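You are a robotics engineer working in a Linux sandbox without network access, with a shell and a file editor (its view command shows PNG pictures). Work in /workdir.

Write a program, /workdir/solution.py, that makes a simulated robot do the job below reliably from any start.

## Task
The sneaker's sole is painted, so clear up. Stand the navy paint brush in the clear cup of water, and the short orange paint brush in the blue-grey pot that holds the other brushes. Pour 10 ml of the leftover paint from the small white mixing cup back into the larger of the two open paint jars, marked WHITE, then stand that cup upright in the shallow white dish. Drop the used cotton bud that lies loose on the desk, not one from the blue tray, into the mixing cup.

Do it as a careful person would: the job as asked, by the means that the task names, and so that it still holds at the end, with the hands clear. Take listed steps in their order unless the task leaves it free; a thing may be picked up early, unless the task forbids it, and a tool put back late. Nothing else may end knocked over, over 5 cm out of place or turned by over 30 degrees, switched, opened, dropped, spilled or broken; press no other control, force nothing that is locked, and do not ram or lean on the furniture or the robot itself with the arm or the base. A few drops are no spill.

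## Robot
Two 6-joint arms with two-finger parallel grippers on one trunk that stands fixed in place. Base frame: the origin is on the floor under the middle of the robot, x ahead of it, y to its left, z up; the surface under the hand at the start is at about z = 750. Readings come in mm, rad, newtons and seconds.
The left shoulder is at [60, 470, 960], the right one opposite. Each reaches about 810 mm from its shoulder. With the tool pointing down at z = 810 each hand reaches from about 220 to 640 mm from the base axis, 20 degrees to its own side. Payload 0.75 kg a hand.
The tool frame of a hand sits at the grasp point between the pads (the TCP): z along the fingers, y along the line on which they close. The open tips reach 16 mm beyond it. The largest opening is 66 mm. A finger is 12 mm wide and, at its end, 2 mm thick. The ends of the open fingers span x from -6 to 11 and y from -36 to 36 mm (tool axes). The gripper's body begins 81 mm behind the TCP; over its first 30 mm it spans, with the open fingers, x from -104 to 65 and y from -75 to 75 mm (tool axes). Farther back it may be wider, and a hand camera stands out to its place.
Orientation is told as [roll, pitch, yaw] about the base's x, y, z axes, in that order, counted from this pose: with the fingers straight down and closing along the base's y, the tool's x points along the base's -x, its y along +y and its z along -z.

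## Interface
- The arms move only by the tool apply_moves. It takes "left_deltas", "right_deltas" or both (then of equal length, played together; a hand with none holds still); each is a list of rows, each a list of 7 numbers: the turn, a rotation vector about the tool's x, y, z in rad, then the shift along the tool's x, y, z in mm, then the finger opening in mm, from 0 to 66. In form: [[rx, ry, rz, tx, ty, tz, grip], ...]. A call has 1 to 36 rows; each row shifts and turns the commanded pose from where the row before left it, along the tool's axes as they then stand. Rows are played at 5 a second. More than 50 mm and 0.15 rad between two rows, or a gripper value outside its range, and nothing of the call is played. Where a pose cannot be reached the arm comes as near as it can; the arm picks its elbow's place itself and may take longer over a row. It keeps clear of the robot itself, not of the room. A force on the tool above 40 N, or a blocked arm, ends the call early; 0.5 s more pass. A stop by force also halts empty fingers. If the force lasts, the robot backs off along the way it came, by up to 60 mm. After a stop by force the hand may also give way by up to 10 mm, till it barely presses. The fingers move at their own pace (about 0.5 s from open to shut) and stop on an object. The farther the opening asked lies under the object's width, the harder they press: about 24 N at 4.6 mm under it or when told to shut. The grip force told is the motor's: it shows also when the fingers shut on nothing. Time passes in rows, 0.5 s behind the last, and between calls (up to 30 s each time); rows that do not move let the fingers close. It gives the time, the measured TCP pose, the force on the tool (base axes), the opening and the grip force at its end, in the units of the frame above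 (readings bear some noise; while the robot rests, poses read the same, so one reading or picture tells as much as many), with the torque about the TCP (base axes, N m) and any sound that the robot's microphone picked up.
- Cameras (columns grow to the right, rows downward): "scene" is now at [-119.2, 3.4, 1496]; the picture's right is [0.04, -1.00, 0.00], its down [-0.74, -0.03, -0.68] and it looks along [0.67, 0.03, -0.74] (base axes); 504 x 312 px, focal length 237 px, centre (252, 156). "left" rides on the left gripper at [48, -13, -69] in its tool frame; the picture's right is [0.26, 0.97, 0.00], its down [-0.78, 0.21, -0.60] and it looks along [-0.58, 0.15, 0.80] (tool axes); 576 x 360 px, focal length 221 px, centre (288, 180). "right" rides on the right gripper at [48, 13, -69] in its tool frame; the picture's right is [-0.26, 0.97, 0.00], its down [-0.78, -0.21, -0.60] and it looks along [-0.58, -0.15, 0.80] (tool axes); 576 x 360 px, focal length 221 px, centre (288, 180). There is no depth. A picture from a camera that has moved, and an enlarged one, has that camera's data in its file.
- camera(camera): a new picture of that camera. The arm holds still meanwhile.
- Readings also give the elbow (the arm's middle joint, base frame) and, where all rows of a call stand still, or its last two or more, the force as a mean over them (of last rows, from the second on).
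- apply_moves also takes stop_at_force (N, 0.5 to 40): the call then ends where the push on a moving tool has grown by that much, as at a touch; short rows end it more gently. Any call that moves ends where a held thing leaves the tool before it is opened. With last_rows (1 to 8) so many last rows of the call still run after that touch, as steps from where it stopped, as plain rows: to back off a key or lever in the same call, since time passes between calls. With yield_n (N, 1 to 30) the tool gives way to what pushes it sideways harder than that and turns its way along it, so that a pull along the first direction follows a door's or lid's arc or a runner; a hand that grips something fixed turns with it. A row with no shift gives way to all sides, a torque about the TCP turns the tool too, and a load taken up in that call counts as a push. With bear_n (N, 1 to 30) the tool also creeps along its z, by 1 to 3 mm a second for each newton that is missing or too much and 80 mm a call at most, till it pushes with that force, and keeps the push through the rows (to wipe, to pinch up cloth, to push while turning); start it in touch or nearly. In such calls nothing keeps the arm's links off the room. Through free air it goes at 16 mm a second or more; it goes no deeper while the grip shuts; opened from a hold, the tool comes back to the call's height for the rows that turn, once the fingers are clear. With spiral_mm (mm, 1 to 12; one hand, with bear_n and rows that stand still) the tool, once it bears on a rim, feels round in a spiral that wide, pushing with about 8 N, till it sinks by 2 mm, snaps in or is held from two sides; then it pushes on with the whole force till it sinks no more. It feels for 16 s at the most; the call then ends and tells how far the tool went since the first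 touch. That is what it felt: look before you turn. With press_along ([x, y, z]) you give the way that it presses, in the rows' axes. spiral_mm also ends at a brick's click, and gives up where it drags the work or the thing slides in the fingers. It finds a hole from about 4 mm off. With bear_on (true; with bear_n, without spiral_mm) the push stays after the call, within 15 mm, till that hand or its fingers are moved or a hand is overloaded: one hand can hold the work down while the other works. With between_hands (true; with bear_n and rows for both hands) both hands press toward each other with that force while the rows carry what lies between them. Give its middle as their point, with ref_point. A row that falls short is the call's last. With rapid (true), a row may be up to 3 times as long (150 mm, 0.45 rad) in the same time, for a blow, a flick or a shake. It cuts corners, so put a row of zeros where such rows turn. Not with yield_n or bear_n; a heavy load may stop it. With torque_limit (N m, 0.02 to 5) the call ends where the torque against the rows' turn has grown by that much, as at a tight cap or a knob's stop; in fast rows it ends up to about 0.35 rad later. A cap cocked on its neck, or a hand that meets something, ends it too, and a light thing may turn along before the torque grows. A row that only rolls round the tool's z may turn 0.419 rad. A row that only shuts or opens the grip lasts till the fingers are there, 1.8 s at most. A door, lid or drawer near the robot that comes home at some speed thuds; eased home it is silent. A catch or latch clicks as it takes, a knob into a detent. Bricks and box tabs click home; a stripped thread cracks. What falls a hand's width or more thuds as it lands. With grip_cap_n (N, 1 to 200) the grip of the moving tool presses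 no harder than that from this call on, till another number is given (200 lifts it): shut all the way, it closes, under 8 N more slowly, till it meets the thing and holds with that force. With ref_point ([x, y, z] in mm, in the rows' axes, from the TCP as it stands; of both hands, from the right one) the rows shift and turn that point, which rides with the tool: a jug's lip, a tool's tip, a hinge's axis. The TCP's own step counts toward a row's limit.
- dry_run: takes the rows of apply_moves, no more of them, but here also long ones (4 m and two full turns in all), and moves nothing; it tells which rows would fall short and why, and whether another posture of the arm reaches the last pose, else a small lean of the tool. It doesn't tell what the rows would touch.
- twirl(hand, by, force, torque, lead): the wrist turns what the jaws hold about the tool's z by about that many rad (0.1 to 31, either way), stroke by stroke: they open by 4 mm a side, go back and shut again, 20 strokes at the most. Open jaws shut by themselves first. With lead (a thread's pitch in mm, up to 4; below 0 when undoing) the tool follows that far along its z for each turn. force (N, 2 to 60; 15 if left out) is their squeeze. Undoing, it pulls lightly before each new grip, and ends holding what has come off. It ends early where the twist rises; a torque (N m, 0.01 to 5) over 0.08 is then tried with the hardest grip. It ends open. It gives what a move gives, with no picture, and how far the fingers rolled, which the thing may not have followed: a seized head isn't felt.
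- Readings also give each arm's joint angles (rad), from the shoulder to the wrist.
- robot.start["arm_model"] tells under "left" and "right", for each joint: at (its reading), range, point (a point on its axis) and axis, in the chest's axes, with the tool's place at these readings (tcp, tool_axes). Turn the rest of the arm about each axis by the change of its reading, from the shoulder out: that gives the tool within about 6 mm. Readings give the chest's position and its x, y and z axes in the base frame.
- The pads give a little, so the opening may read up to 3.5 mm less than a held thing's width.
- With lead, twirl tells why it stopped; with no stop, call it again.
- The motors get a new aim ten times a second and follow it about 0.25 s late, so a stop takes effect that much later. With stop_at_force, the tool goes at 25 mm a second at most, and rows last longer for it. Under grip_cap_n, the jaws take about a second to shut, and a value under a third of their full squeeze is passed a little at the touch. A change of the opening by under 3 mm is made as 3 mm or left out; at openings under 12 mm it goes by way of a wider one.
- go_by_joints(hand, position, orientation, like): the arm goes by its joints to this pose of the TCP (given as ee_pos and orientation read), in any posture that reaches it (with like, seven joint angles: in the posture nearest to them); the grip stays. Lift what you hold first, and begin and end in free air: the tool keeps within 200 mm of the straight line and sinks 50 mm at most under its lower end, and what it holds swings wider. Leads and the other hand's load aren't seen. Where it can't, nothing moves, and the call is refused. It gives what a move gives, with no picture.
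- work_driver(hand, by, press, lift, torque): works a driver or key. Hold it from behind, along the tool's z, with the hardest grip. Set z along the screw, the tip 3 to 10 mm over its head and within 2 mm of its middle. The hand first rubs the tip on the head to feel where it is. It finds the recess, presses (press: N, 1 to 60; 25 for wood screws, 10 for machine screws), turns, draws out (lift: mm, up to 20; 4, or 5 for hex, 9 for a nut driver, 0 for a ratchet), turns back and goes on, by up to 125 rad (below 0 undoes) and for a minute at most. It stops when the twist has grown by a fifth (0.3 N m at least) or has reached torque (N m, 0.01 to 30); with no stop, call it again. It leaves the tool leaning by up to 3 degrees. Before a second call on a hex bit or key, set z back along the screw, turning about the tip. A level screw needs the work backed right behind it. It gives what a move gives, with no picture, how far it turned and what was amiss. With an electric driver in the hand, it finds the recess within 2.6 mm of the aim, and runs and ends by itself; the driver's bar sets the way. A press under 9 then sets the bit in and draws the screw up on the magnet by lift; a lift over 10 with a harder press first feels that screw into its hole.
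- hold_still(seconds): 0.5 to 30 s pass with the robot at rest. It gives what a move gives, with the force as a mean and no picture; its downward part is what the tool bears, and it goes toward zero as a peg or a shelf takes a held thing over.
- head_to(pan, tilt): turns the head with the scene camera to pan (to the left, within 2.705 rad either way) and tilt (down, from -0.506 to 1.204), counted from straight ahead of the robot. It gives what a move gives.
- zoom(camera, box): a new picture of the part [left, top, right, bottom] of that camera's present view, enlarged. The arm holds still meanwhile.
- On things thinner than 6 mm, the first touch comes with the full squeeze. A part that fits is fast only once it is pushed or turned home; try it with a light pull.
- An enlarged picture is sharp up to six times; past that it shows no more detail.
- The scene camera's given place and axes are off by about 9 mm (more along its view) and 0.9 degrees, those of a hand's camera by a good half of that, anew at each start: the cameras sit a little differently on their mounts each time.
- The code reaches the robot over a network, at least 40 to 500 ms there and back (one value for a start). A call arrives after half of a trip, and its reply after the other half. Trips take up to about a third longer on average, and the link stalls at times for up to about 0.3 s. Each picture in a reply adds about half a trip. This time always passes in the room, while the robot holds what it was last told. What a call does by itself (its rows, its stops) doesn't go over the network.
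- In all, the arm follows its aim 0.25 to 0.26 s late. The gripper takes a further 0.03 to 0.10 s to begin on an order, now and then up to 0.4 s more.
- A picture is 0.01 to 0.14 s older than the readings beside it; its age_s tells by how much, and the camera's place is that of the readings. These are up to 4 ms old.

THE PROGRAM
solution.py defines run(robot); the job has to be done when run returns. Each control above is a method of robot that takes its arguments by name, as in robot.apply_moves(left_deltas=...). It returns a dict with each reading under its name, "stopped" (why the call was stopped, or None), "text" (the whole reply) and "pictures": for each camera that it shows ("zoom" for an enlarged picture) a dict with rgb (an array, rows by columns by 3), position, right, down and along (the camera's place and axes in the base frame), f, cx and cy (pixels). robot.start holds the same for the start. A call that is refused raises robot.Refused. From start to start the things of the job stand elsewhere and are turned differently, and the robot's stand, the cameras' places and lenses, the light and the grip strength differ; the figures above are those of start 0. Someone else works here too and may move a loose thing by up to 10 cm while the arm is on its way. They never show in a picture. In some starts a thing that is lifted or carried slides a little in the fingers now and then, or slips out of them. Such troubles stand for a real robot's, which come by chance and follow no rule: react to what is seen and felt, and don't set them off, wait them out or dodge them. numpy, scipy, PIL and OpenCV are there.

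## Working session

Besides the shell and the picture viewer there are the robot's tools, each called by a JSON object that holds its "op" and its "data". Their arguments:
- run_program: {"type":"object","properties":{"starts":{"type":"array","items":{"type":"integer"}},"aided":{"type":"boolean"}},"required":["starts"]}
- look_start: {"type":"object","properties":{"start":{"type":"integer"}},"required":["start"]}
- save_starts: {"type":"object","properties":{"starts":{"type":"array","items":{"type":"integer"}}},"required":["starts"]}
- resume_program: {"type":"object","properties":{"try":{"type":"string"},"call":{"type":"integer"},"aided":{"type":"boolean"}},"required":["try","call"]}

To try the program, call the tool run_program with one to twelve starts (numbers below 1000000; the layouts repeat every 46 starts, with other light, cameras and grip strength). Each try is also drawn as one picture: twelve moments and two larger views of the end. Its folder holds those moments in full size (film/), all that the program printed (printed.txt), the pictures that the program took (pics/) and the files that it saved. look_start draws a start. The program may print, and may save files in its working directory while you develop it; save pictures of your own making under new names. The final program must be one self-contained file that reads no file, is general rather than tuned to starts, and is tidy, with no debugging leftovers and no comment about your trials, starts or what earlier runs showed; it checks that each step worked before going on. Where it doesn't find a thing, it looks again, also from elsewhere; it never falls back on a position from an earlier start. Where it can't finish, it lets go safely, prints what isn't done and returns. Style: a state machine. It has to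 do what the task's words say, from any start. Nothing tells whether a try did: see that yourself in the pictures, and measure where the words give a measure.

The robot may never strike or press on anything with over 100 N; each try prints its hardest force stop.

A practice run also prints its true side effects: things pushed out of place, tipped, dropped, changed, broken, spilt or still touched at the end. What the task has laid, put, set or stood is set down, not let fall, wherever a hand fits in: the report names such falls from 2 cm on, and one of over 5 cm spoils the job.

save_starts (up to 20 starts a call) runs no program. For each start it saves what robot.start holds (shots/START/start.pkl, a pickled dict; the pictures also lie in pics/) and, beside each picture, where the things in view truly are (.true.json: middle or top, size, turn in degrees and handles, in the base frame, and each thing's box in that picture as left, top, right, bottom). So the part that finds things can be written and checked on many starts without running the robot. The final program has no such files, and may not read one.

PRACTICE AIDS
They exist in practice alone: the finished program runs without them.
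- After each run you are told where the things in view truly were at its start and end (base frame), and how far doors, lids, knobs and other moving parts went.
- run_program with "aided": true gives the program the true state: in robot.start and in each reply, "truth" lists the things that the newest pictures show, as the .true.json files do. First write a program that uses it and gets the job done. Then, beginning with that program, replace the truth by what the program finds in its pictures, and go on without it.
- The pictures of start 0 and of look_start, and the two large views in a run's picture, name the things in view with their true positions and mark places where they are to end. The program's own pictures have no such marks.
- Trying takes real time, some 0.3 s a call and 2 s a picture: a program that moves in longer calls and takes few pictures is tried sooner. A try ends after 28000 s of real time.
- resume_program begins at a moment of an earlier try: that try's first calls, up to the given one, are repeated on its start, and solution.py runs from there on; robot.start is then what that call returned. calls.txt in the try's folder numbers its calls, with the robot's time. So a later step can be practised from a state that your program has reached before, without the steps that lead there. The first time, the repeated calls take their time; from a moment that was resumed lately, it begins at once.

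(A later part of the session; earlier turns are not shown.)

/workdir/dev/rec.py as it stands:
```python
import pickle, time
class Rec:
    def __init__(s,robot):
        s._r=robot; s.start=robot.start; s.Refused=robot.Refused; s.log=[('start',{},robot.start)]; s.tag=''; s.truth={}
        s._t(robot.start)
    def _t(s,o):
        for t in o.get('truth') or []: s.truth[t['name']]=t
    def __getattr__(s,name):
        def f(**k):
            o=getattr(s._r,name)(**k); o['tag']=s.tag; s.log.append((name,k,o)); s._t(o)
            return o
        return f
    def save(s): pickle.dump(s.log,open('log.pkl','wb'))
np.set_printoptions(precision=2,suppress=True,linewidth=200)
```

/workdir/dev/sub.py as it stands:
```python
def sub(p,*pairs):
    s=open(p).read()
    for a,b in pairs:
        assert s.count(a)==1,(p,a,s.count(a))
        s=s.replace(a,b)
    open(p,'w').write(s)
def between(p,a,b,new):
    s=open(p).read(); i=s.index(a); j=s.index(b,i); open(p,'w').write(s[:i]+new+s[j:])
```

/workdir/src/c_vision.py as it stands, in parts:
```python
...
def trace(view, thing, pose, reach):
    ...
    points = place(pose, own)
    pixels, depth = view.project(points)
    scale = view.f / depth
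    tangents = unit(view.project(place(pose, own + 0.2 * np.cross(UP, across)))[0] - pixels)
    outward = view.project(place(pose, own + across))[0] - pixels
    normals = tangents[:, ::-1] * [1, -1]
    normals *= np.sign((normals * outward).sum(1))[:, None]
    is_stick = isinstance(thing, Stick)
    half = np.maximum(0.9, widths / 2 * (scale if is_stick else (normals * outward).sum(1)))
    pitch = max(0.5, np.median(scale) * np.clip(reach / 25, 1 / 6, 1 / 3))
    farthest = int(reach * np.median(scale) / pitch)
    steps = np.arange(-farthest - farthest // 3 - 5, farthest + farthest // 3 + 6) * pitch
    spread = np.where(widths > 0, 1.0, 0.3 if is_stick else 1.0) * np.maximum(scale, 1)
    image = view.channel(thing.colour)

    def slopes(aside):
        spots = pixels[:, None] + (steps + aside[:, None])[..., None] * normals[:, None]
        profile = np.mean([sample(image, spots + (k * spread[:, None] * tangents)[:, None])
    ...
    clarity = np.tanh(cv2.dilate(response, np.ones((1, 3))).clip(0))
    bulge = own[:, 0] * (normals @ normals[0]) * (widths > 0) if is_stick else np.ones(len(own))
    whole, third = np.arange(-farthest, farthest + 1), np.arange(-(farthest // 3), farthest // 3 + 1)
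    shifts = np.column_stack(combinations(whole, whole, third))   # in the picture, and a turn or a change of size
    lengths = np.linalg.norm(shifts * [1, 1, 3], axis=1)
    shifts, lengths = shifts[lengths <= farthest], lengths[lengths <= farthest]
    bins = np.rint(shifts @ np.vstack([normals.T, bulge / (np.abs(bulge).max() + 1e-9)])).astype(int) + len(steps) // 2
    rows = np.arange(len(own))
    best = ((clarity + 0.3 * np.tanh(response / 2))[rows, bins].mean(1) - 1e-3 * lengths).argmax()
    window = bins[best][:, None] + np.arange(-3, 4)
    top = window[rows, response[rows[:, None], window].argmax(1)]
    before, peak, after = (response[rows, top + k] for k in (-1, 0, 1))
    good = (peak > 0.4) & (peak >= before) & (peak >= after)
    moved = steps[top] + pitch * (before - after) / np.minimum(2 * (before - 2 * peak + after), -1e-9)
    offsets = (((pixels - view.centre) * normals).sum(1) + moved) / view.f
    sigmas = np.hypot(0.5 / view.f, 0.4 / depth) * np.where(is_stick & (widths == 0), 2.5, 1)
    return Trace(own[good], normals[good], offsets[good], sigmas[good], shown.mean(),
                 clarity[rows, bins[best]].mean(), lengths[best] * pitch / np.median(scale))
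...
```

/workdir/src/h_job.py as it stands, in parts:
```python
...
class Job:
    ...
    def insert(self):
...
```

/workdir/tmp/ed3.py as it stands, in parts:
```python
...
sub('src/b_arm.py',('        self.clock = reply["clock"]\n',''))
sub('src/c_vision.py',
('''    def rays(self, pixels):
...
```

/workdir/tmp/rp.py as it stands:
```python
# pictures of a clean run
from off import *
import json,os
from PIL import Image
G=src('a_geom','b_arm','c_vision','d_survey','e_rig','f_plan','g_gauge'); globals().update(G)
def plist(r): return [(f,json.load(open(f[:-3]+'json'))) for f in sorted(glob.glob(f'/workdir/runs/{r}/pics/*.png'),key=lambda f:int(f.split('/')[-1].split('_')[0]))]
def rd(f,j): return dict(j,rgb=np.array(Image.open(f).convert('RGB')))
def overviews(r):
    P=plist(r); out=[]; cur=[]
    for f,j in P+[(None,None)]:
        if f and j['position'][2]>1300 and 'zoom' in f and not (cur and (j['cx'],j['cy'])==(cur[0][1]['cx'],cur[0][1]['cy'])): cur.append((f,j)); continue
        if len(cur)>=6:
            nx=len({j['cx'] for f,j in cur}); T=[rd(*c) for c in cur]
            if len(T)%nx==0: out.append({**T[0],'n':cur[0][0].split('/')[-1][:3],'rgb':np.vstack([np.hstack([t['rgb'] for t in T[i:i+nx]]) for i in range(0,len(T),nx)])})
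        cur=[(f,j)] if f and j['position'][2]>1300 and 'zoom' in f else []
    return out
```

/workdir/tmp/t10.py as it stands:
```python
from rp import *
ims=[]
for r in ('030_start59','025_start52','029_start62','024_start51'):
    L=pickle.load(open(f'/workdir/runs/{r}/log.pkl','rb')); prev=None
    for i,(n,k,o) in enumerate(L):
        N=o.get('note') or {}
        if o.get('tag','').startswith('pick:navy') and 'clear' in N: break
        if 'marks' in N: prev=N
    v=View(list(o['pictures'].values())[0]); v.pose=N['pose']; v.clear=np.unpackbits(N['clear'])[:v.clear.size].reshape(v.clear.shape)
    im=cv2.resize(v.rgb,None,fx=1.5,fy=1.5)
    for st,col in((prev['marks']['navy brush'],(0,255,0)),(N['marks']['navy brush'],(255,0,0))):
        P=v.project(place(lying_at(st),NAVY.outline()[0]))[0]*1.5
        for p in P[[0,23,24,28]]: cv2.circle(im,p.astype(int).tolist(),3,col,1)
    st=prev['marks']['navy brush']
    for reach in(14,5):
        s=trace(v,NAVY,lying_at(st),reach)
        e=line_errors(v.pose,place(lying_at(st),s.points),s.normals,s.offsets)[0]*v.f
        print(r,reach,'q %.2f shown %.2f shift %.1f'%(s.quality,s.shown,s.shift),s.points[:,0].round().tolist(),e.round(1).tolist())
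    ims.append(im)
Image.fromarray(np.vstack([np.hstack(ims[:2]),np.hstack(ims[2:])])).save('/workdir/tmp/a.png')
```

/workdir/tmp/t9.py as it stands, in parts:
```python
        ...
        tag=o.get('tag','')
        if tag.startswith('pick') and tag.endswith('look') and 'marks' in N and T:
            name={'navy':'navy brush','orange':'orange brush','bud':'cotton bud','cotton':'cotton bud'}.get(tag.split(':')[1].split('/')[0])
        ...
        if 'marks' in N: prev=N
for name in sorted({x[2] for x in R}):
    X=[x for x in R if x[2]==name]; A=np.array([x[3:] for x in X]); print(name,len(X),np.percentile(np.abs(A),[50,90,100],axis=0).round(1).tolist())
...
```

View /workdir/tmp/a.png

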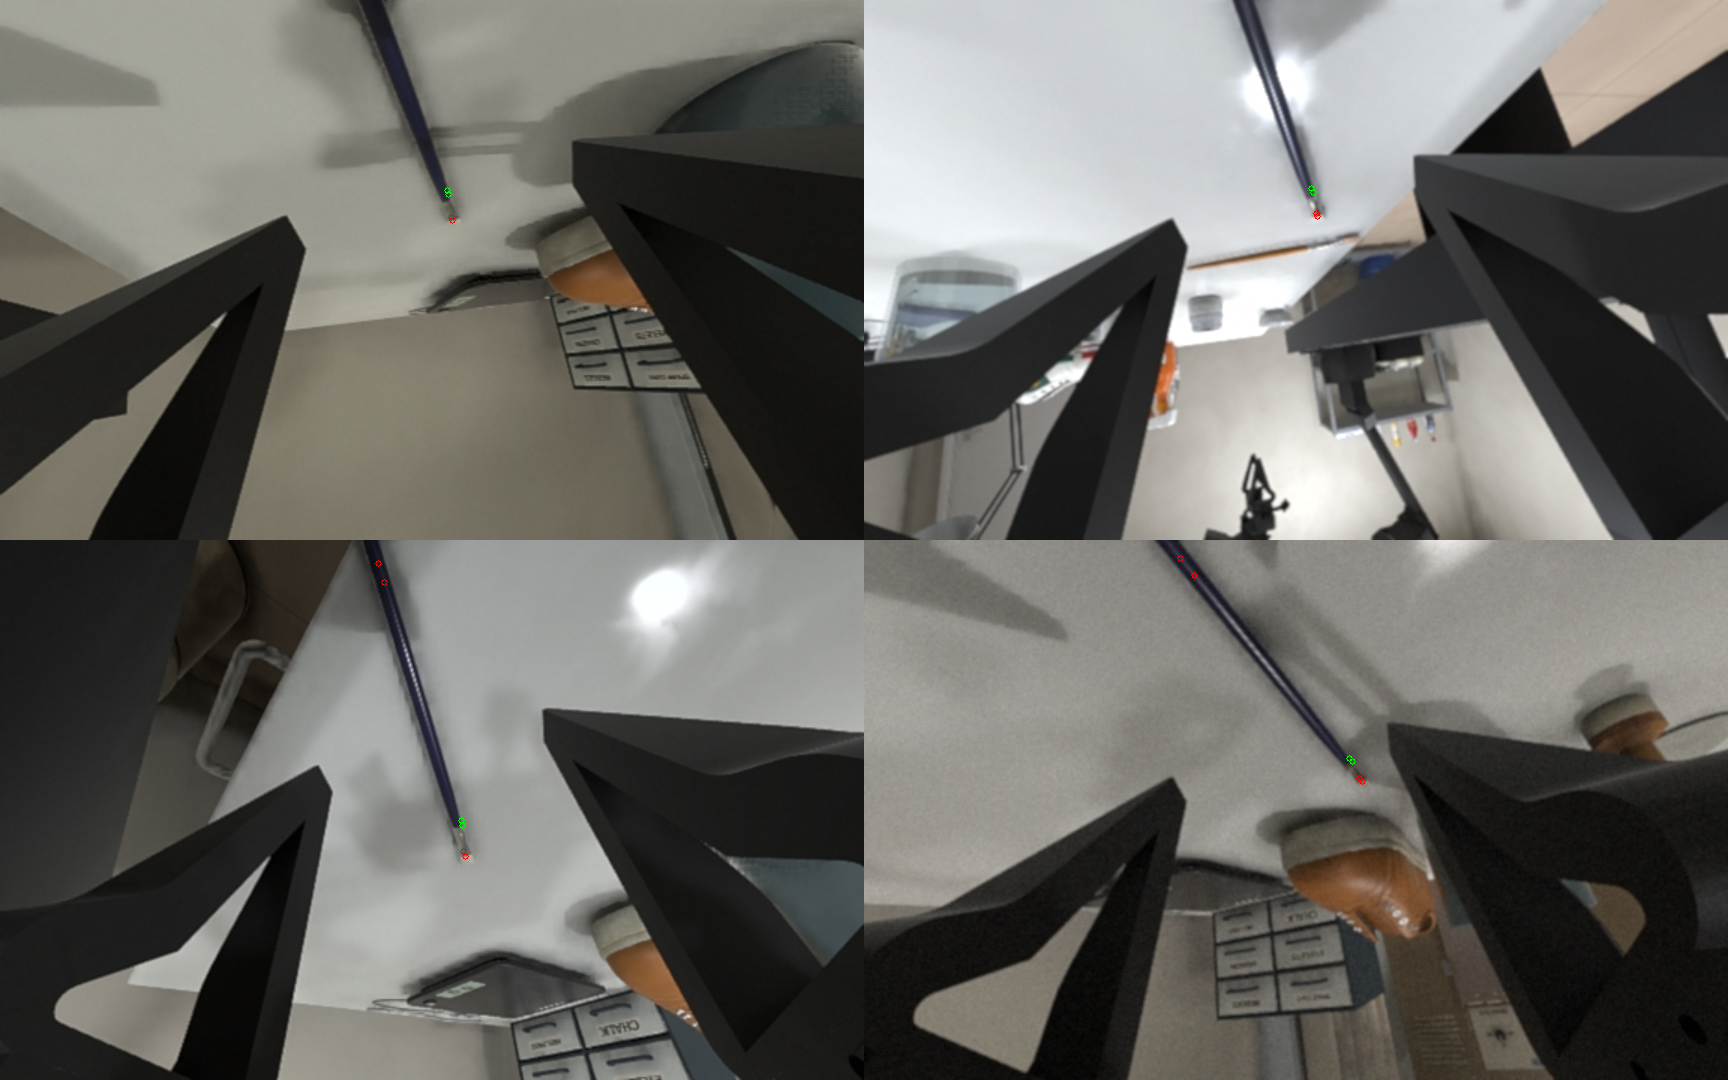

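```bash
cd /workdir && ./py - <<'E'
import sys; sys.path.insert(0,'dev')
from sub import sub
sub('src/c_vision.py',
('''    half = np.maximum(0.9, widths / 2 * (scale if is_stick else (normals * outward).sum(1)))
''','''    per_mm = (normals * outward).sum(1)
    half = np.maximum(0.9, widths / 2 * (scale if is_stick else per_mm))
'''),
('''    best = ((clarity + 0.3 * np.tanh(response / 2))[rows, bins].mean(1) - 1e-3 * lengths).argmax()
''','''    scores = (clarity + 0.3 * np.tanh(response / 2))[rows, bins].mean(1) - 1e-3 * lengths
    if is_stick:   # seen aslant, a ferrule's far end comes near enough to pass for the handle's
        scores[(np.abs(steps[bins]) > reach * per_mm + 2)[:, widths == 0].any(1)] = -np.inf
    best = scores.argmax()
'''))
E
./py tmp/t10.py | cut -c1-60
sed -i "s/for name in sorted/print(len(R))\nfor name in sorted/; s/tag.endswith('look') and 'marks' in N/'clear' in N/" tmp/t9.py; ./py tmp/t9.py
```

```text
030_start59 14 q 0.95 shown 0.62 shift 2.2 [-44.0, -37.0, -2
030_start59 5 q 0.94 shown 0.62 shift 2.2 [-44.0, -37.0, -24
025_start52 14 q 0.96 shown 0.66 shift 1.9 [-50.0, -44.0, -3
025_start52 5 q 0.96 shown 0.66 shift 2.1 [-50.0, -44.0, -37
029_start62 14 q 0.91 shown 0.75 shift 3.3 [-69.0, -63.0, -5
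029_start62 5 q 0.91 shown 0.75 shift 3.3 [-69.0, -63.0, -57
024_start51 14 q 0.89 shown 0.75 shift 3.8 [-69.0, -63.0, -5
024_start51 5 q 0.89 shown 0.75 shift 3.8 [-69.0, -63.0, -57
162
cotton bud 50 [[2.3, 2.4, 2.2, 2.5], [6.8, 5.8, 13.0, 6.2], [52.0, 47.0, 52.0, 47.0]]
   020_start3 293 [ 2. -5. 13. -6.]
   020_start3 298 [13. -6. 13. -6.]
   020_start7 274 [ -7.   3. -13.  -1.]
   020_start7 313 [-52. -47. -52. -47.]
   020_start8 350 [ 2.  3. 14. -1.]
   020_start8 353 [14. -1. 14. -1.]
   021_start18 362 [ -7.  -0. -15.   5.]
   022_start21 268 [-7.  2. -1.  2.]
   022_start22 581 [ 4. -3.  9. -7.]
   022_start24 260 [-8. -3. -9. -8.]
   025_start54 328 [ 7. -0.  8.  2.]
   029_start64 284 [-7. -0. -9.  1.]
navy brush 55 [[3.4, 2.7, 3.0, 2.6], [51.3, 16.6, 35.2, 6.8], [84.6, 66.6, 74.6, 66.6]]
   020_start3 91 [-68.  58. -67.  58.]
   020_start3 102 [-79.  40.   6.   9.]
   020_start8 88 [-45. -67. -45. -67.]
   020_start8 100 [-70. -40.   1.   0.]
   021_start16 103 [-75.  46. -75.  46.]
   021_start16 114 [-85.  23.  -2.   5.]
   022_start20 91 [-7.  1. -6.  1.]
   022_start24 87 [-8.  5. -8.  5.]
   024_start46 115 [-7.  1. -6.  1.]
   024_start51 115 [-3. -0. 25. -3.]
   024_start51 118 [25. -3. 25. -3.]
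   025_start52 115 [ 3.  5. 37.  3.]
   025_start52 118 [37.  3. 37.  3.]
   025_start55 111 [-51.   3. -51.   3.]
   025_start55 122 [-51.   2.  -0.   1.]
   029_start62 115 [ 3.  5. 33.  2.]
   029_start62 118 [33.  2. 33.  2.]
   030_start46 115 [-6.  1. -6.  1.]
   030_start59 111 [-3. -1. 32. -3.]
   030_start59 115 [32. -3. 32. -3.]
orange brush 57 [[2.5, 2.0, 2.5, 1.7], [5.8, 8.7, 5.7, 5.8], [75.3, 78.0, 70.3, 76.9]]
   020_start9 185 [ 2.  1.  6. -0.]
   022_start21 129 [22. 77. 22. 77.]
   022_start21 140 [18. 78. -3. -2.]
   024_start47 151 [-70.  60. -70.  60.]
   024_start47 162 [-75.  54.  -1.   2.]
   025_start52 190 [-0. -4. -7. -2.]
   029_start68 151 [-6.  4. -6.  4.]
```

```bash
cd /workdir && ./mk dev/rec.py dev/j1.py && cat tmp/sm.sh
```

```text
#!/bin/bash
# short summary of runs
for r in "$@"; do d=runs/$r; echo "## $r $(grep -E '^==' $d/dbg.txt | tail -1 | awk '{print $3}') $(grep -E 'level|DOSE' $d/dbg.txt | sed -E 's/ +level (cup|jar) \[ *([0-9.]+) +([0-9.-]+) *\].*/\1:\3/; s/ +DOSE /D/' | tr '\n' ' ') $(grep tilts $d/dbg.txt | tail -1)"; awk '/^==/{s=$2" "$3" call "$5} /!!/{print "  " s substr($0,1,150)} /relay|route/{print "  " $0}' $d/dbg.txt | head -${N:-8}; grep "not done" $d/printed.txt; done
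```

{"op": "run_program", "data": {"starts": [52,59,101,77,63], "aided": true}}

```text
start 52: the program ran to its end; ended at 553 s after 350 calls; force stops 0; side effects: none; picture: runs/035_start52/film.png
truly, at the start (base frame, mm): navy paint brush middle [297.0, -205.0, 753.0], turned 112.0 degrees; rinsing cup middle [496.0, -62.0, 793.0], turned 4.0 degrees; short orange paint brush middle [286.0, -47.0, 753.0], turned -161.0 degrees; brush pot middle [505.0, -275.0, 800.0], turned 180.0 degrees; mixing cup middle [426.0, 59.0, 773.0], turned 99.0 degrees; white paint jar middle [353.0, 127.0, 771.0], turned 134.0 degrees; white paint dish middle [237.0, 323.0, 764.0], turned 81.0 degrees; cotton bud middle [523.0, 53.0, 752.0], turned -77.0 degrees; red paint brush middle [485.0, -282.0, 838.0], turned 179.0 degrees; yellow paint brush middle [484.0, -269.0, 837.0], turned -178.0 degrees; wax dauber middle [492.0, -192.0, 785.0], turned 180.0 degrees; yellow jar cap middle [484.0, 296.0, 789.0], turned -90.0 degrees; yellow paint jar middle [484.0, 296.0, 771.0], turned -90.0 degrees; folded cleaning cloth middle [555.0, 160.0, 753.0], its own corners [[617.0, 230.0, 751.0], [610.0, 230.0, 753.0], [611.0, 226.0, 754.0], [615.0, 223.0, 756.0]], 27% lying open; black jar cap middle [486.0, 372.0, 789.0], turned -90.0 degrees; red jar cap middle [547.0, 316.0, 789.0], turned -90.0 degrees
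truly, at the end (base frame, mm): navy paint brush middle [466.0, -74.0, 844.0], turned 23.0 degrees; rinsing cup middle [496.0, -62.0, 793.0], turned 4.0 degrees; short orange paint brush middle [521.0, -280.0, 822.0], turned 39.0 degrees; brush pot middle [505.0, -275.0, 800.0], turned 180.0 degrees; mixing cup middle [237.0, 323.0, 780.0], turned -47.0 degrees; white paint jar middle [353.0, 127.0, 771.0], turned 134.0 degrees; white paint dish middle [237.0, 323.0, 764.0], turned 81.0 degrees; cotton bud middle [227.0, 334.0, 795.0], turned -44.0 degrees; black jar cap middle [486.0, 372.0, 789.0], turned -90.0 degrees; black paint jar middle [486.0, 372.0, 771.0], turned -90.0 degrees; yellow jar cap middle [484.0, 296.0, 789.0], turned -90.0 degrees; sponge middle [520.0, 580.0, 766.0]; yellow paint jar middle [484.0, 296.0, 771.0], turned -90.0 degrees; red jar cap middle [547.0, 316.0, 789.0], turned -90.0 degrees; small spray bottle middle [530.0, 720.0, 862.0], turned -150.0 degrees; kitchen scale tare button middle [504.0, -655.0, 769.0], slid to -0.0 (shut 0.0, open 2.0)
truly, parts that move: middle desk drawer slides from 0 (shut) to 220 (open) mm: 0 at the start, 0 to 0 on the way, 0 at the end; right desk drawer slides from 0 (shut) to 220 (open) mm: 0 at the start, 0 to 0 on the way, 0 at the end; small spray bottle trigger turns from 0 (shut) to 20 (open) degrees: -0 at the start, -0 to -0 on the way, -0 at the end; left desk drawer slides from 0 (shut) to 220 (open) mm: 0 at the start, 0 to 0 on the way, 0 at the end; kitchen scale tare button slides from 0 (shut) to 2 (open) mm: -0 at the start, -0 to -0 on the way, -0 at the end
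trouble: the orange brush does not show where it was expected
by its level the jar has got 9.4 ml

start 59: the program ran to its end; ended at 501 s after 319 calls; force stops 0; side effects: none; picture: runs/035_start59/film.png
truly, at the start (base frame, mm): navy paint brush middle [357.0, -349.0, 753.0], turned -59.0 degrees; rinsing cup middle [479.0, -150.0, 793.0], turned -145.0 degrees; short orange paint brush middle [260.0, -174.0, 753.0], turned -95.0 degrees; brush pot middle [505.0, -325.0, 800.0], turned 180.0 degrees; mixing cup middle [264.0, -35.0, 773.0], turned 91.0 degrees; white paint jar middle [368.0, 114.0, 771.0], turned 13.0 degrees; white paint dish middle [290.0, 115.0, 764.0], turned -97.0 degrees; cotton bud middle [490.0, -81.0, 752.0], turned -11.0 degrees; yellow jar cap middle [484.0, 246.0, 789.0], turned -90.0 degrees; folded cleaning cloth middle [555.0, 110.0, 753.0], its own corners [[617.0, 180.0, 751.0], [610.0, 181.0, 753.0], [611.0, 177.0, 754.0], [615.0, 173.0, 756.0]], 27% lying open; yellow paint jar middle [484.0, 246.0, 771.0], turned -90.0 degrees; wax dauber middle [492.0, -242.0, 785.0], turned -180.0 degrees; red jar cap middle [547.0, 266.0, 789.0], turned -90.0 degrees; yellow paint brush middle [484.0, -319.0, 837.0], turned -178.0 degrees; black jar cap middle [486.0, 322.0, 789.0], turned -90.0 degrees; red paint jar middle [547.0, 266.0, 771.0], turned -90.0 degrees
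truly, at the end (base frame, mm): navy paint brush middle [452.0, -169.0, 844.0], turned 39.0 degrees; rinsing cup middle [479.0, -150.0, 793.0], turned -145.0 degrees; short orange paint brush middle [488.0, -340.0, 826.0], turned 167.0 degrees; brush pot middle [505.0, -325.0, 800.0], turned 180.0 degrees; mixing cup middle [292.0, 117.0, 780.0], turned 91.0 degrees; white paint jar middle [368.0, 114.0, 771.0], turned 13.0 degrees; white paint dish middle [290.0, 115.0, 764.0], turned -97.0 degrees; cotton bud middle [305.0, 131.0, 799.0], turned -133.0 degrees; red paint brush middle [484.0, -331.0, 837.0], turned 178.0 degrees; black jar cap middle [486.0, 322.0, 789.0], turned -90.0 degrees; sponge middle [520.0, 530.0, 766.0]; small spray bottle middle [530.0, 670.0, 862.0], turned -150.0 degrees; black paint jar middle [486.0, 322.0, 771.0], turned -90.0 degrees; yellow jar cap middle [484.0, 246.0, 789.0], turned -90.0 degrees; yellow paint jar middle [484.0, 246.0, 771.0], turned -90.0 degrees; wax dauber middle [492.0, -242.0, 785.0], turned -180.0 degrees
truly, parts that move: middle desk drawer slides from 0 (shut) to 220 (open) mm: 0 at the start, 0 to 0 on the way, 0 at the end; kitchen scale tare button slides from 0 (shut) to 2 (open) mm: -0 at the start, -0 to -0 on the way, -0 at the end; right desk drawer slides from 0 (shut) to 220 (open) mm: 0 at the start, 0 to 0 on the way, 0 at the end; small spray bottle trigger turns from 0 (shut) to 20 (open) degrees: -0 at the start, -0 to -0 on the way, -0 at the end
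by its level the jar has got 10.9 ml

start 101: the program ran to its end; ended at 569 s after 377 calls; force stops 0; side effects: none; picture: runs/035_start101/film.png
truly, at the start (base frame, mm): navy paint brush middle [282.0, -379.0, 753.0], turned 40.0 degrees; rinsing cup middle [446.0, -163.0, 793.0], turned 180.0 degrees; short orange paint brush middle [242.0, -5.0, 753.0], turned 0.0 degrees; brush pot middle [455.0, -325.0, 800.0], turned 180.0 degrees; mixing cup middle [250.0, -107.0, 773.0], turned 168.0 degrees; white paint jar middle [401.0, 167.0, 771.0], turned 108.0 degrees; white paint dish middle [241.0, 124.0, 764.0], turned 115.0 degrees; cotton bud middle [459.0, -72.0, 752.0], turned 145.0 degrees; red paint brush middle [434.0, -332.0, 838.0], turned 179.0 degrees; yellow paint brush middle [434.0, -319.0, 837.0], turned -178.0 degrees; wax dauber middle [442.0, -242.0, 785.0], turned 180.0 degrees; yellow jar cap middle [434.0, 246.0, 789.0], turned -90.0 degrees; folded cleaning cloth middle [505.0, 110.0, 753.0], its own corners [[567.0, 180.0, 751.0], [560.0, 180.0, 753.0], [561.0, 176.0, 754.0], [565.0, 173.0, 756.0]], 27% lying open; open wax tin middle [540.0, -295.0, 760.0], turned 180.0 degrees; yellow paint jar middle [434.0, 246.0, 771.0], turned -90.0 degrees; brown sneaker middle [579.0, -435.0, 801.0], turned -176.0 degrees
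truly, at the end (base frame, mm): navy paint brush middle [278.0, -368.0, 753.0], turned 45.0 degrees; rinsing cup middle [446.0, -163.0, 793.0], turned 180.0 degrees; short orange paint brush middle [471.0, -328.0, 822.0], turned 44.0 degrees; brush pot middle [455.0, -325.0, 800.0], turned 180.0 degrees; mixing cup middle [241.0, 125.0, 780.0], turned 153.0 degrees; white paint jar middle [401.0, 167.0, 771.0], turned 108.0 degrees; white paint dish middle [241.0, 124.0, 764.0], turned 115.0 degrees; cotton bud middle [237.0, 144.0, 799.0], turned 93.0 degrees; yellow paint brush middle [434.0, -319.0, 837.0], turned -178.0 degrees; black jar cap middle [436.0, 322.0, 789.0], turned -90.0 degrees; sponge middle [470.0, 530.0, 766.0]; small spray bottle middle [480.0, 670.0, 862.0], turned -150.0 degrees; black paint jar middle [436.0, 322.0, 771.0], turned -90.0 degrees; yellow jar cap middle [434.0, 246.0, 789.0], turned -90.0 degrees; red jar cap middle [497.0, 266.0, 789.0], turned -90.0 degrees; wax dauber middle [442.0, -242.0, 785.0], turned 180.0 degrees
truly, parts that move: small spray bottle trigger turns from 0 (shut) to 20 (open) degrees: -0 at the start, -0 to -0 on the way, -0 at the end
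trouble: the right arm was stopped: stopped in row 6 (right hand): the held thing left the tool; the commanded pose is now the measured one
trouble: the navy brush is not in the hand
trouble: the navy brush does not show where it was expected
trouble: the right arm was stopped: stopped in row 3 (right hand): the held thing left the tool; the commanded pose is now the measured one
trouble: the navy brush is not in the hand
trouble: the navy brush is not in the hand
by its level the jar has got 10.6 ml
not done: stand the navy brush in the cup of water

start 77: the program ran to its end; ended at 674 s after 443 calls; force stops 0; side effects: none; picture: runs/035_start77/film.png
truly, at the start (base frame, mm): navy paint brush middle [234.0, -338.0, 753.0], turned -72.0 degrees; rinsing cup middle [456.0, -160.0, 793.0], turned 104.0 degrees; short orange paint brush middle [322.0, -135.0, 753.0], turned -44.0 degrees; brush pot middle [505.0, -325.0, 800.0], turned 180.0 degrees; mixing cup middle [298.0, 41.0, 773.0], turned 30.0 degrees; white paint jar middle [439.0, 174.0, 771.0], turned -104.0 degrees; white paint dish middle [246.0, 314.0, 764.0], turned -153.0 degrees; cotton bud middle [469.0, -76.0, 752.0], turned -136.0 degrees; yellow jar cap middle [484.0, 246.0, 789.0], turned -90.0 degrees; red paint brush middle [484.0, -332.0, 838.0], turned 179.0 degrees; yellow paint brush middle [484.0, -319.0, 837.0], turned -178.0 degrees; yellow paint jar middle [484.0, 246.0, 771.0], turned -90.0 degrees; folded cleaning cloth middle [555.0, 110.0, 753.0], its own corners [[617.0, 180.0, 751.0], [610.0, 180.0, 753.0], [611.0, 176.0, 754.0], [615.0, 173.0, 756.0]], 27% lying open; red jar cap middle [547.0, 266.0, 789.0], turned -90.0 degrees; wax dauber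 middle [492.0, -242.0, 785.0], turned 180.0 degrees; black jar cap middle [486.0, 322.0, 789.0], turned -90.0 degrees
truly, at the end (base frame, mm): navy paint brush middle [426.0, -167.0, 844.0], turned 8.0 degrees; rinsing cup middle [457.0, -160.0, 793.0], turned 104.0 degrees; brush pot middle [505.0, -325.0, 800.0], turned 180.0 degrees; mixing cup middle [247.0, 315.0, 780.0], turned 47.0 degrees; white paint jar middle [439.0, 174.0, 771.0], turned -104.0 degrees; white paint dish middle [246.0, 314.0, 764.0], turned -153.0 degrees; cotton bud middle [243.0, 331.0, 797.0], turned -73.0 degrees; red paint brush middle [484.0, -330.0, 837.0], turned 179.0 degrees; yellow paint brush middle [484.0, -319.0, 837.0], turned -178.0 degrees; black jar cap middle [486.0, 322.0, 789.0], turned -90.0 degrees; sponge middle [520.0, 530.0, 766.0]; small spray bottle middle [530.0, 670.0, 862.0], turned -150.0 degrees; black paint jar middle [486.0, 322.0, 771.0], turned -90.0 degrees; yellow jar cap middle [484.0, 246.0, 789.0], turned -90.0 degrees; wax dauber middle [492.0, -242.0, 785.0], turned 180.0 degrees; yellow paint jar middle [484.0, 246.0, 771.0], turned -90.0 degrees
truly, parts that move: left desk drawer slides from 0 (shut) to 220 (open) mm: 0 at the start, 0 to 0 on the way, 0 at the end; middle desk drawer slides from 0 (shut) to 220 (open) mm: 0 at the start, 0 to 0 on the way, 0 at the end; small spray bottle trigger turns from 0 (shut) to 20 (open) degrees: -0 at the start, -0 to -0 on the way, -0 at the end; right desk drawer slides from 0 (shut) to 220 (open) mm: 0 at the start, 0 to 0 on the way, 0 at the end
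by its level the jar has got 10.2 ml

start 63: the program ran to its end; ended at 460 s after 306 calls; force stops 0; side effects: none; picture: runs/035_start63/film.png
truly, at the start (base frame, mm): navy paint brush middle [258.0, -220.0, 753.0], turned 93.0 degrees; rinsing cup middle [497.0, 6.0, 793.0], turned -78.0 degrees; short orange paint brush middle [369.0, -42.0, 753.0], turned -156.0 degrees; brush pot middle [505.0, -225.0, 800.0], turned 180.0 degrees; mixing cup middle [371.0, 89.0, 773.0], turned -83.0 degrees; white paint jar middle [445.0, 173.0, 771.0], turned 53.0 degrees; white paint dish middle [373.0, 328.0, 764.0], turned 97.0 degrees; cotton bud middle [499.0, 78.0, 752.0], turned 10.0 degrees; red paint brush middle [485.0, -232.0, 838.0], turned 179.0 degrees; yellow paint brush middle [484.0, -219.0, 837.0], turned -178.0 degrees; wax dauber middle [492.0, -142.0, 785.0], turned -180.0 degrees; yellow jar cap middle [484.0, 346.0, 789.0], turned -90.0 degrees; yellow paint jar middle [484.0, 346.0, 771.0], turned -90.0 degrees; folded cleaning cloth middle [555.0, 210.0, 753.0], its own corners [[617.0, 280.0, 751.0], [610.0, 281.0, 753.0], [611.0, 277.0, 754.0], [615.0, 273.0, 756.0]], 27% lying open; red jar cap middle [547.0, 366.0, 789.0], turned -90.0 degrees; black jar cap middle [486.0, 422.0, 789.0], turned -90.0 degrees
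truly, at the end (base frame, mm): navy paint brush middle [520.0, -22.0, 842.0], turned 133.0 degrees; rinsing cup middle [499.0, 2.0, 793.0], turned -75.0 degrees; brush pot middle [505.0, -225.0, 800.0], turned 180.0 degrees; mixing cup middle [372.0, 329.0, 780.0], turned 173.0 degrees; white paint jar middle [445.0, 173.0, 771.0], turned 53.0 degrees; white paint dish middle [373.0, 328.0, 764.0], turned 97.0 degrees; cotton bud middle [373.0, 313.0, 796.0], turned 101.0 degrees; black jar cap middle [486.0, 422.0, 789.0], turned -90.0 degrees; yellow jar cap middle [484.0, 346.0, 789.0], turned -90.0 degrees; black paint jar middle [486.0, 422.0, 771.0], turned -90.0 degrees; yellow paint jar middle [484.0, 346.0, 771.0], turned -90.0 degrees; red jar cap middle [547.0, 366.0, 789.0], turned -90.0 degrees; kitchen scale tare button middle [504.0, -605.0, 769.0], slid to -0.0 (shut 0.0, open 2.0); red paint jar middle [547.0, 366.0, 771.0], turned -90.0 degrees; sponge middle [520.0, 630.0, 766.0]; green jar cap middle [610.0, 378.0, 789.0], turned -90.0 degrees
truly, parts that move: kitchen scale tare button slides from 0 (shut) to 2 (open) mm: -0 at the start, -0 to -0 on the way, -0 at the end
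by its level the jar has got 9.6 ml
```

```bash
cd /workdir && awk '/== pick:navy/{p=1} /:orange/{exit} p' runs/035_start101/dbg.txt | cut -c1-170; cat src/b_arm.py
```

```text
== pick:navy t=154 call 109
   look r 1mm *navy 0.76/1.0 +0 [-0.3  2.2]
   touch 0.3
   shut: width 4.3 force [4.  0.3 8.2] toe z 0.4
   !! Trouble('the right arm was stopped: stopped in row 6 (right hand): the held thing left the tool; the commanded pose is now the measured one')
== recover:navy t=181 call 126
   hold1 0.34 [-0.4 -2.3  0.2] [-4.3  0.7 18.7] width 0.0  ('true', [-20.0, 7.0, 47.0])
   !! Trouble('the navy brush is not in the hand')
== recover:navy t=184 call 129
== look_over:navy t=184 call 129
   pot [-3 -2] water [-2 -2] orange [-4 -2] cup [-2 -2] jar [-2 -2] dish [-2 -1] navy [-17 -14]
   grasp right  tilt 10 bank 0 skew 15 1
== pick:navy t=188 call 137
   look r 0mm *navy 0.70/0.6 +0 [0. 0.]
   !! Missing('the navy brush does not show where it was expected')
== recover:navy t=199 call 140
== look_over:navy t=199 call 140
   pot [-3 -2] water [-2 -2] orange [-4 -2] cup [-2 -2] jar [-2 -2] dish [-2 -1] navy [-17 -15]
   grasp right  tilt 20 bank 10 skew 15 1
== pick:navy t=205 call 148
   look r 5mm *navy 0.89/0.8 +0 [ 0.6 -0.3]
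   touch 9.6
   touch 2.3
   shut: width 4.8 force [2.7 0.4 0.3] toe z 4.1
   !! Trouble('the right arm was stopped: stopped in row 3 (right hand): the held thing left the tool; the commanded pose is now the measured one')
== recover:navy t=238 call 174
   hold1 0.67 [ 0.4 -2.  10.4] [ 0.6 -0.1 34. ] width 0.0  ('true', [7.0, -4.0, 65.0])
   !! Trouble('the navy brush is not in the hand')
== recover:navy t=243 call 178
== look_over:navy t=243 call 178
   pot [-2 -2] water [-1 -2] orange [-3 -2] cup [-2 -2] jar [-2 -2] dish [-1 -1] navy [-12 -13]
   grasp right  tilt -20 bank 0 skew 15 1
== pick:navy t=247 call 186
   look r 0mm *navy 0.94/1.0 +0 [ 9.6 11.7]
   grasp right  tilt 0 bank 0 skew 0 1
== pick:navy t=257 call 191
   look r 0mm *navy 0.99/0.7 +0 [-0.1 -0. ]
   touch 7.8
   shut: width 1.0 force [ 6.   4.8 -7.3] toe z 8.6
   hold1 0.64 [ -0.8 -40.3   0.5] [-2.5  1.2 15.9] width 1.0  ('true', [2.0, -0.0, 69.0])
   !! Trouble('the navy brush is not in the hand')
== recover:navy t=285 call 208
== look_over:navy t=285 call 208
   pot [-2 -2] water [-1 -2] orange [-3 -2] cup [-2 -2] jar [-2 -2] dish [-2 -1] navy [-10 -11]
   grasp right  tilt -20 bank 0 skew 15 1
== pick:navy t=291 call 216
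   look r 0mm *navy 0.91/1.0 +0 [ 8.5 10.3]
== give_up:navy t=300 call 219
# ---------------------------------------------------------------------------- motion

OPEN = 66.0
FRICTION_LAG = DEG * np.array([[-0.25, -0.65, -0.45, -0.2, -0.2, -0.2],   # reading minus command, rising
                               [0.25, 1.5, 0.5, 0.2, 0.2, 0.2]])          # the same, falling
LEARNING = np.array([0.3, 0.8, 0.5, 0.3, 0.3, 0.3])                       # share of a new lag that is taken over


class Arm:
    """Drives one arm to wanted joint readings, leading each joint by what its friction takes."""

    def __init__(self, robot, hand):
        self.robot, self.hand = robot, hand
        self.grip = OPEN
        self.lag = FRICTION_LAG.copy()
        self.falling = np.zeros(6, int)
        self.take(robot.start)
        self.aim = self.pose

    def take(self, reply):
        hand = self.hand
        axes = Rotation.from_euler("xyz", reply[hand + "_orientation"]).as_matrix() @ rot_y(np.pi)
        self.pose = frame(axes, reply[hand + "_ee_pos"])
        self.q = inverse(hand, self.pose)
        self.force = np.array(reply[hand + "_contact_force"])
        self.width = reply[hand + "_grip_width"]

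    def rest(self, seconds=0.5):
        self.take(self.robot.hold_still(seconds=seconds))

    def go_afresh(self, pose):
        """Goes to a pose that is given outright, after which the commanded pose is known exactly."""
        angles = Rotation.from_matrix(pose[:3, :3] @ rot_y(np.pi)).as_euler("xyz")
        self.take(self.robot.go_by_joints(hand=self.hand, position=pose[:3, 3].tolist(), orientation=angles.tolist(),
                                          like=np.insert(inverse(self.hand, pose), 2, 0).tolist()))
        self.aim = pose

    def send(self, rows, **options):
        reply = self.robot.apply_moves(**{self.hand + "_deltas": rows}, **options)
        self.take(reply)
        if reply["stopped"]:
            self.aim = self.pose
            raise Trouble(f"the {self.hand} arm was stopped: {reply['stopped']}")
        if "out of reach" in reply["text"]:
            self.go_afresh(self.pose)
            raise Trouble(f"the {self.hand} arm fell short of a pose")

    def play(self, aims, **options):
        """Sends the commanded poses as rows."""
        rows = []
        for aim in aims:
            distance, angle = gap(self.aim, aim)
            count = int(max(distance / 48, angle / 0.145)) + 1
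            for pose in between(self.aim, aim, np.arange(1, count + 1) / count):
                step = np.linalg.inv(self.aim) @ pose
                rows.append([*map(float, rotvec(step[:3, :3])), *map(float, step[:3, 3]), float(self.grip)])
                self.aim = pose
        for first in range(0, len(rows), 36):
            self.send(rows[first:first + 36], **options)

    def follow(self, path, slack=0.25 * DEG):
        """Moves through the joint readings in `path`, a row for each; no joint turns back for less than `slack`."""
        command, expected = inverse(self.hand, self.aim), self.q.copy()
        lag, joints, driven, aims = self.lag.copy(), np.arange(6), np.zeros(6, bool), []
        short = np.abs(np.array(path) - self.q).max(0) < 3 * DEG
        lag[self.falling[short], joints[short]] = self.trailing()[short]
        for q in path:
            falling = q < expected
            moves = np.abs(q - expected) > np.where(falling == self.falling, 0.1 * DEG, slack)
            self.falling[moves], expected[moves] = falling[moves], q[moves]
            command[moves] = (q - lag[self.falling, joints])[moves]
            driven |= moves
            aims.append(forward(self.hand, command))
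        self.play(aims)
        self.lag[self.falling, joints] += driven * LEARNING * (self.trailing() - self.lag[self.falling, joints])

    def trailing(self):
        """Each joint's reading less its command, as far as friction and weight can account for it."""
        usual = FRICTION_LAG[self.falling, range(6)]
        return np.clip(self.q - inverse(self.hand, self.aim), usual - 1.5 * DEG, usual + 1.5 * DEG)

    def settle(self, q, within):
        for _ in range(3):
            distance, angle = gap(self.pose, forward(self.hand, q))
            if distance < within and angle < within * 0.5 * DEG:
                return
            self.follow([q])

    def set_grip(self, opening, **options):
        self.grip = opening
        self.play([self.aim] * 3, **options)

    def touch_down(self):
        """Sinks in small steps till the desk holds the hand up, then takes the pressure off without lifting."""
        friction, pressed = max(self.force[2], 4), 0.0
        for _ in range(14):
            height = self.pose[2, 3]
            self.play([shifted(self.aim, -2 * UP)])
            sunk = height - self.pose[2, 3]
            pressed = max(pressed + 2 - sunk, 0)
            if sunk < 0.5 and (self.force[2] > friction + 4.5 or pressed > 6.5):
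                return self.play([shifted(self.aim, pressed * UP)])
        raise Trouble(f"the {self.hand} hand does not meet the desk")


def paced(hand, path, step):
    """Resamples a joint path into rows of at most `step` mm that start and end gently."""
    path = np.array(path)
    poses = [forward(hand, q) for q in path]
    lengths = [max(d, 300 * a, 1e-6) for d, a in itertools.starmap(gap, itertools.pairwise(poses))]
    reach = np.r_[0, np.cumsum(lengths)]
    count = int(reach[-1] / step) + (3 if reach[-1] > step / 2 else 1)
    speed = np.minimum(1, np.minimum(np.arange(1, count + 1), np.arange(count, 0, -1)) / 2.5)
    stops = np.cumsum(speed) / speed.sum() * reach[-1]
    return np.stack([np.interp(stops, reach, joint) for joint in path.T], 1)
```

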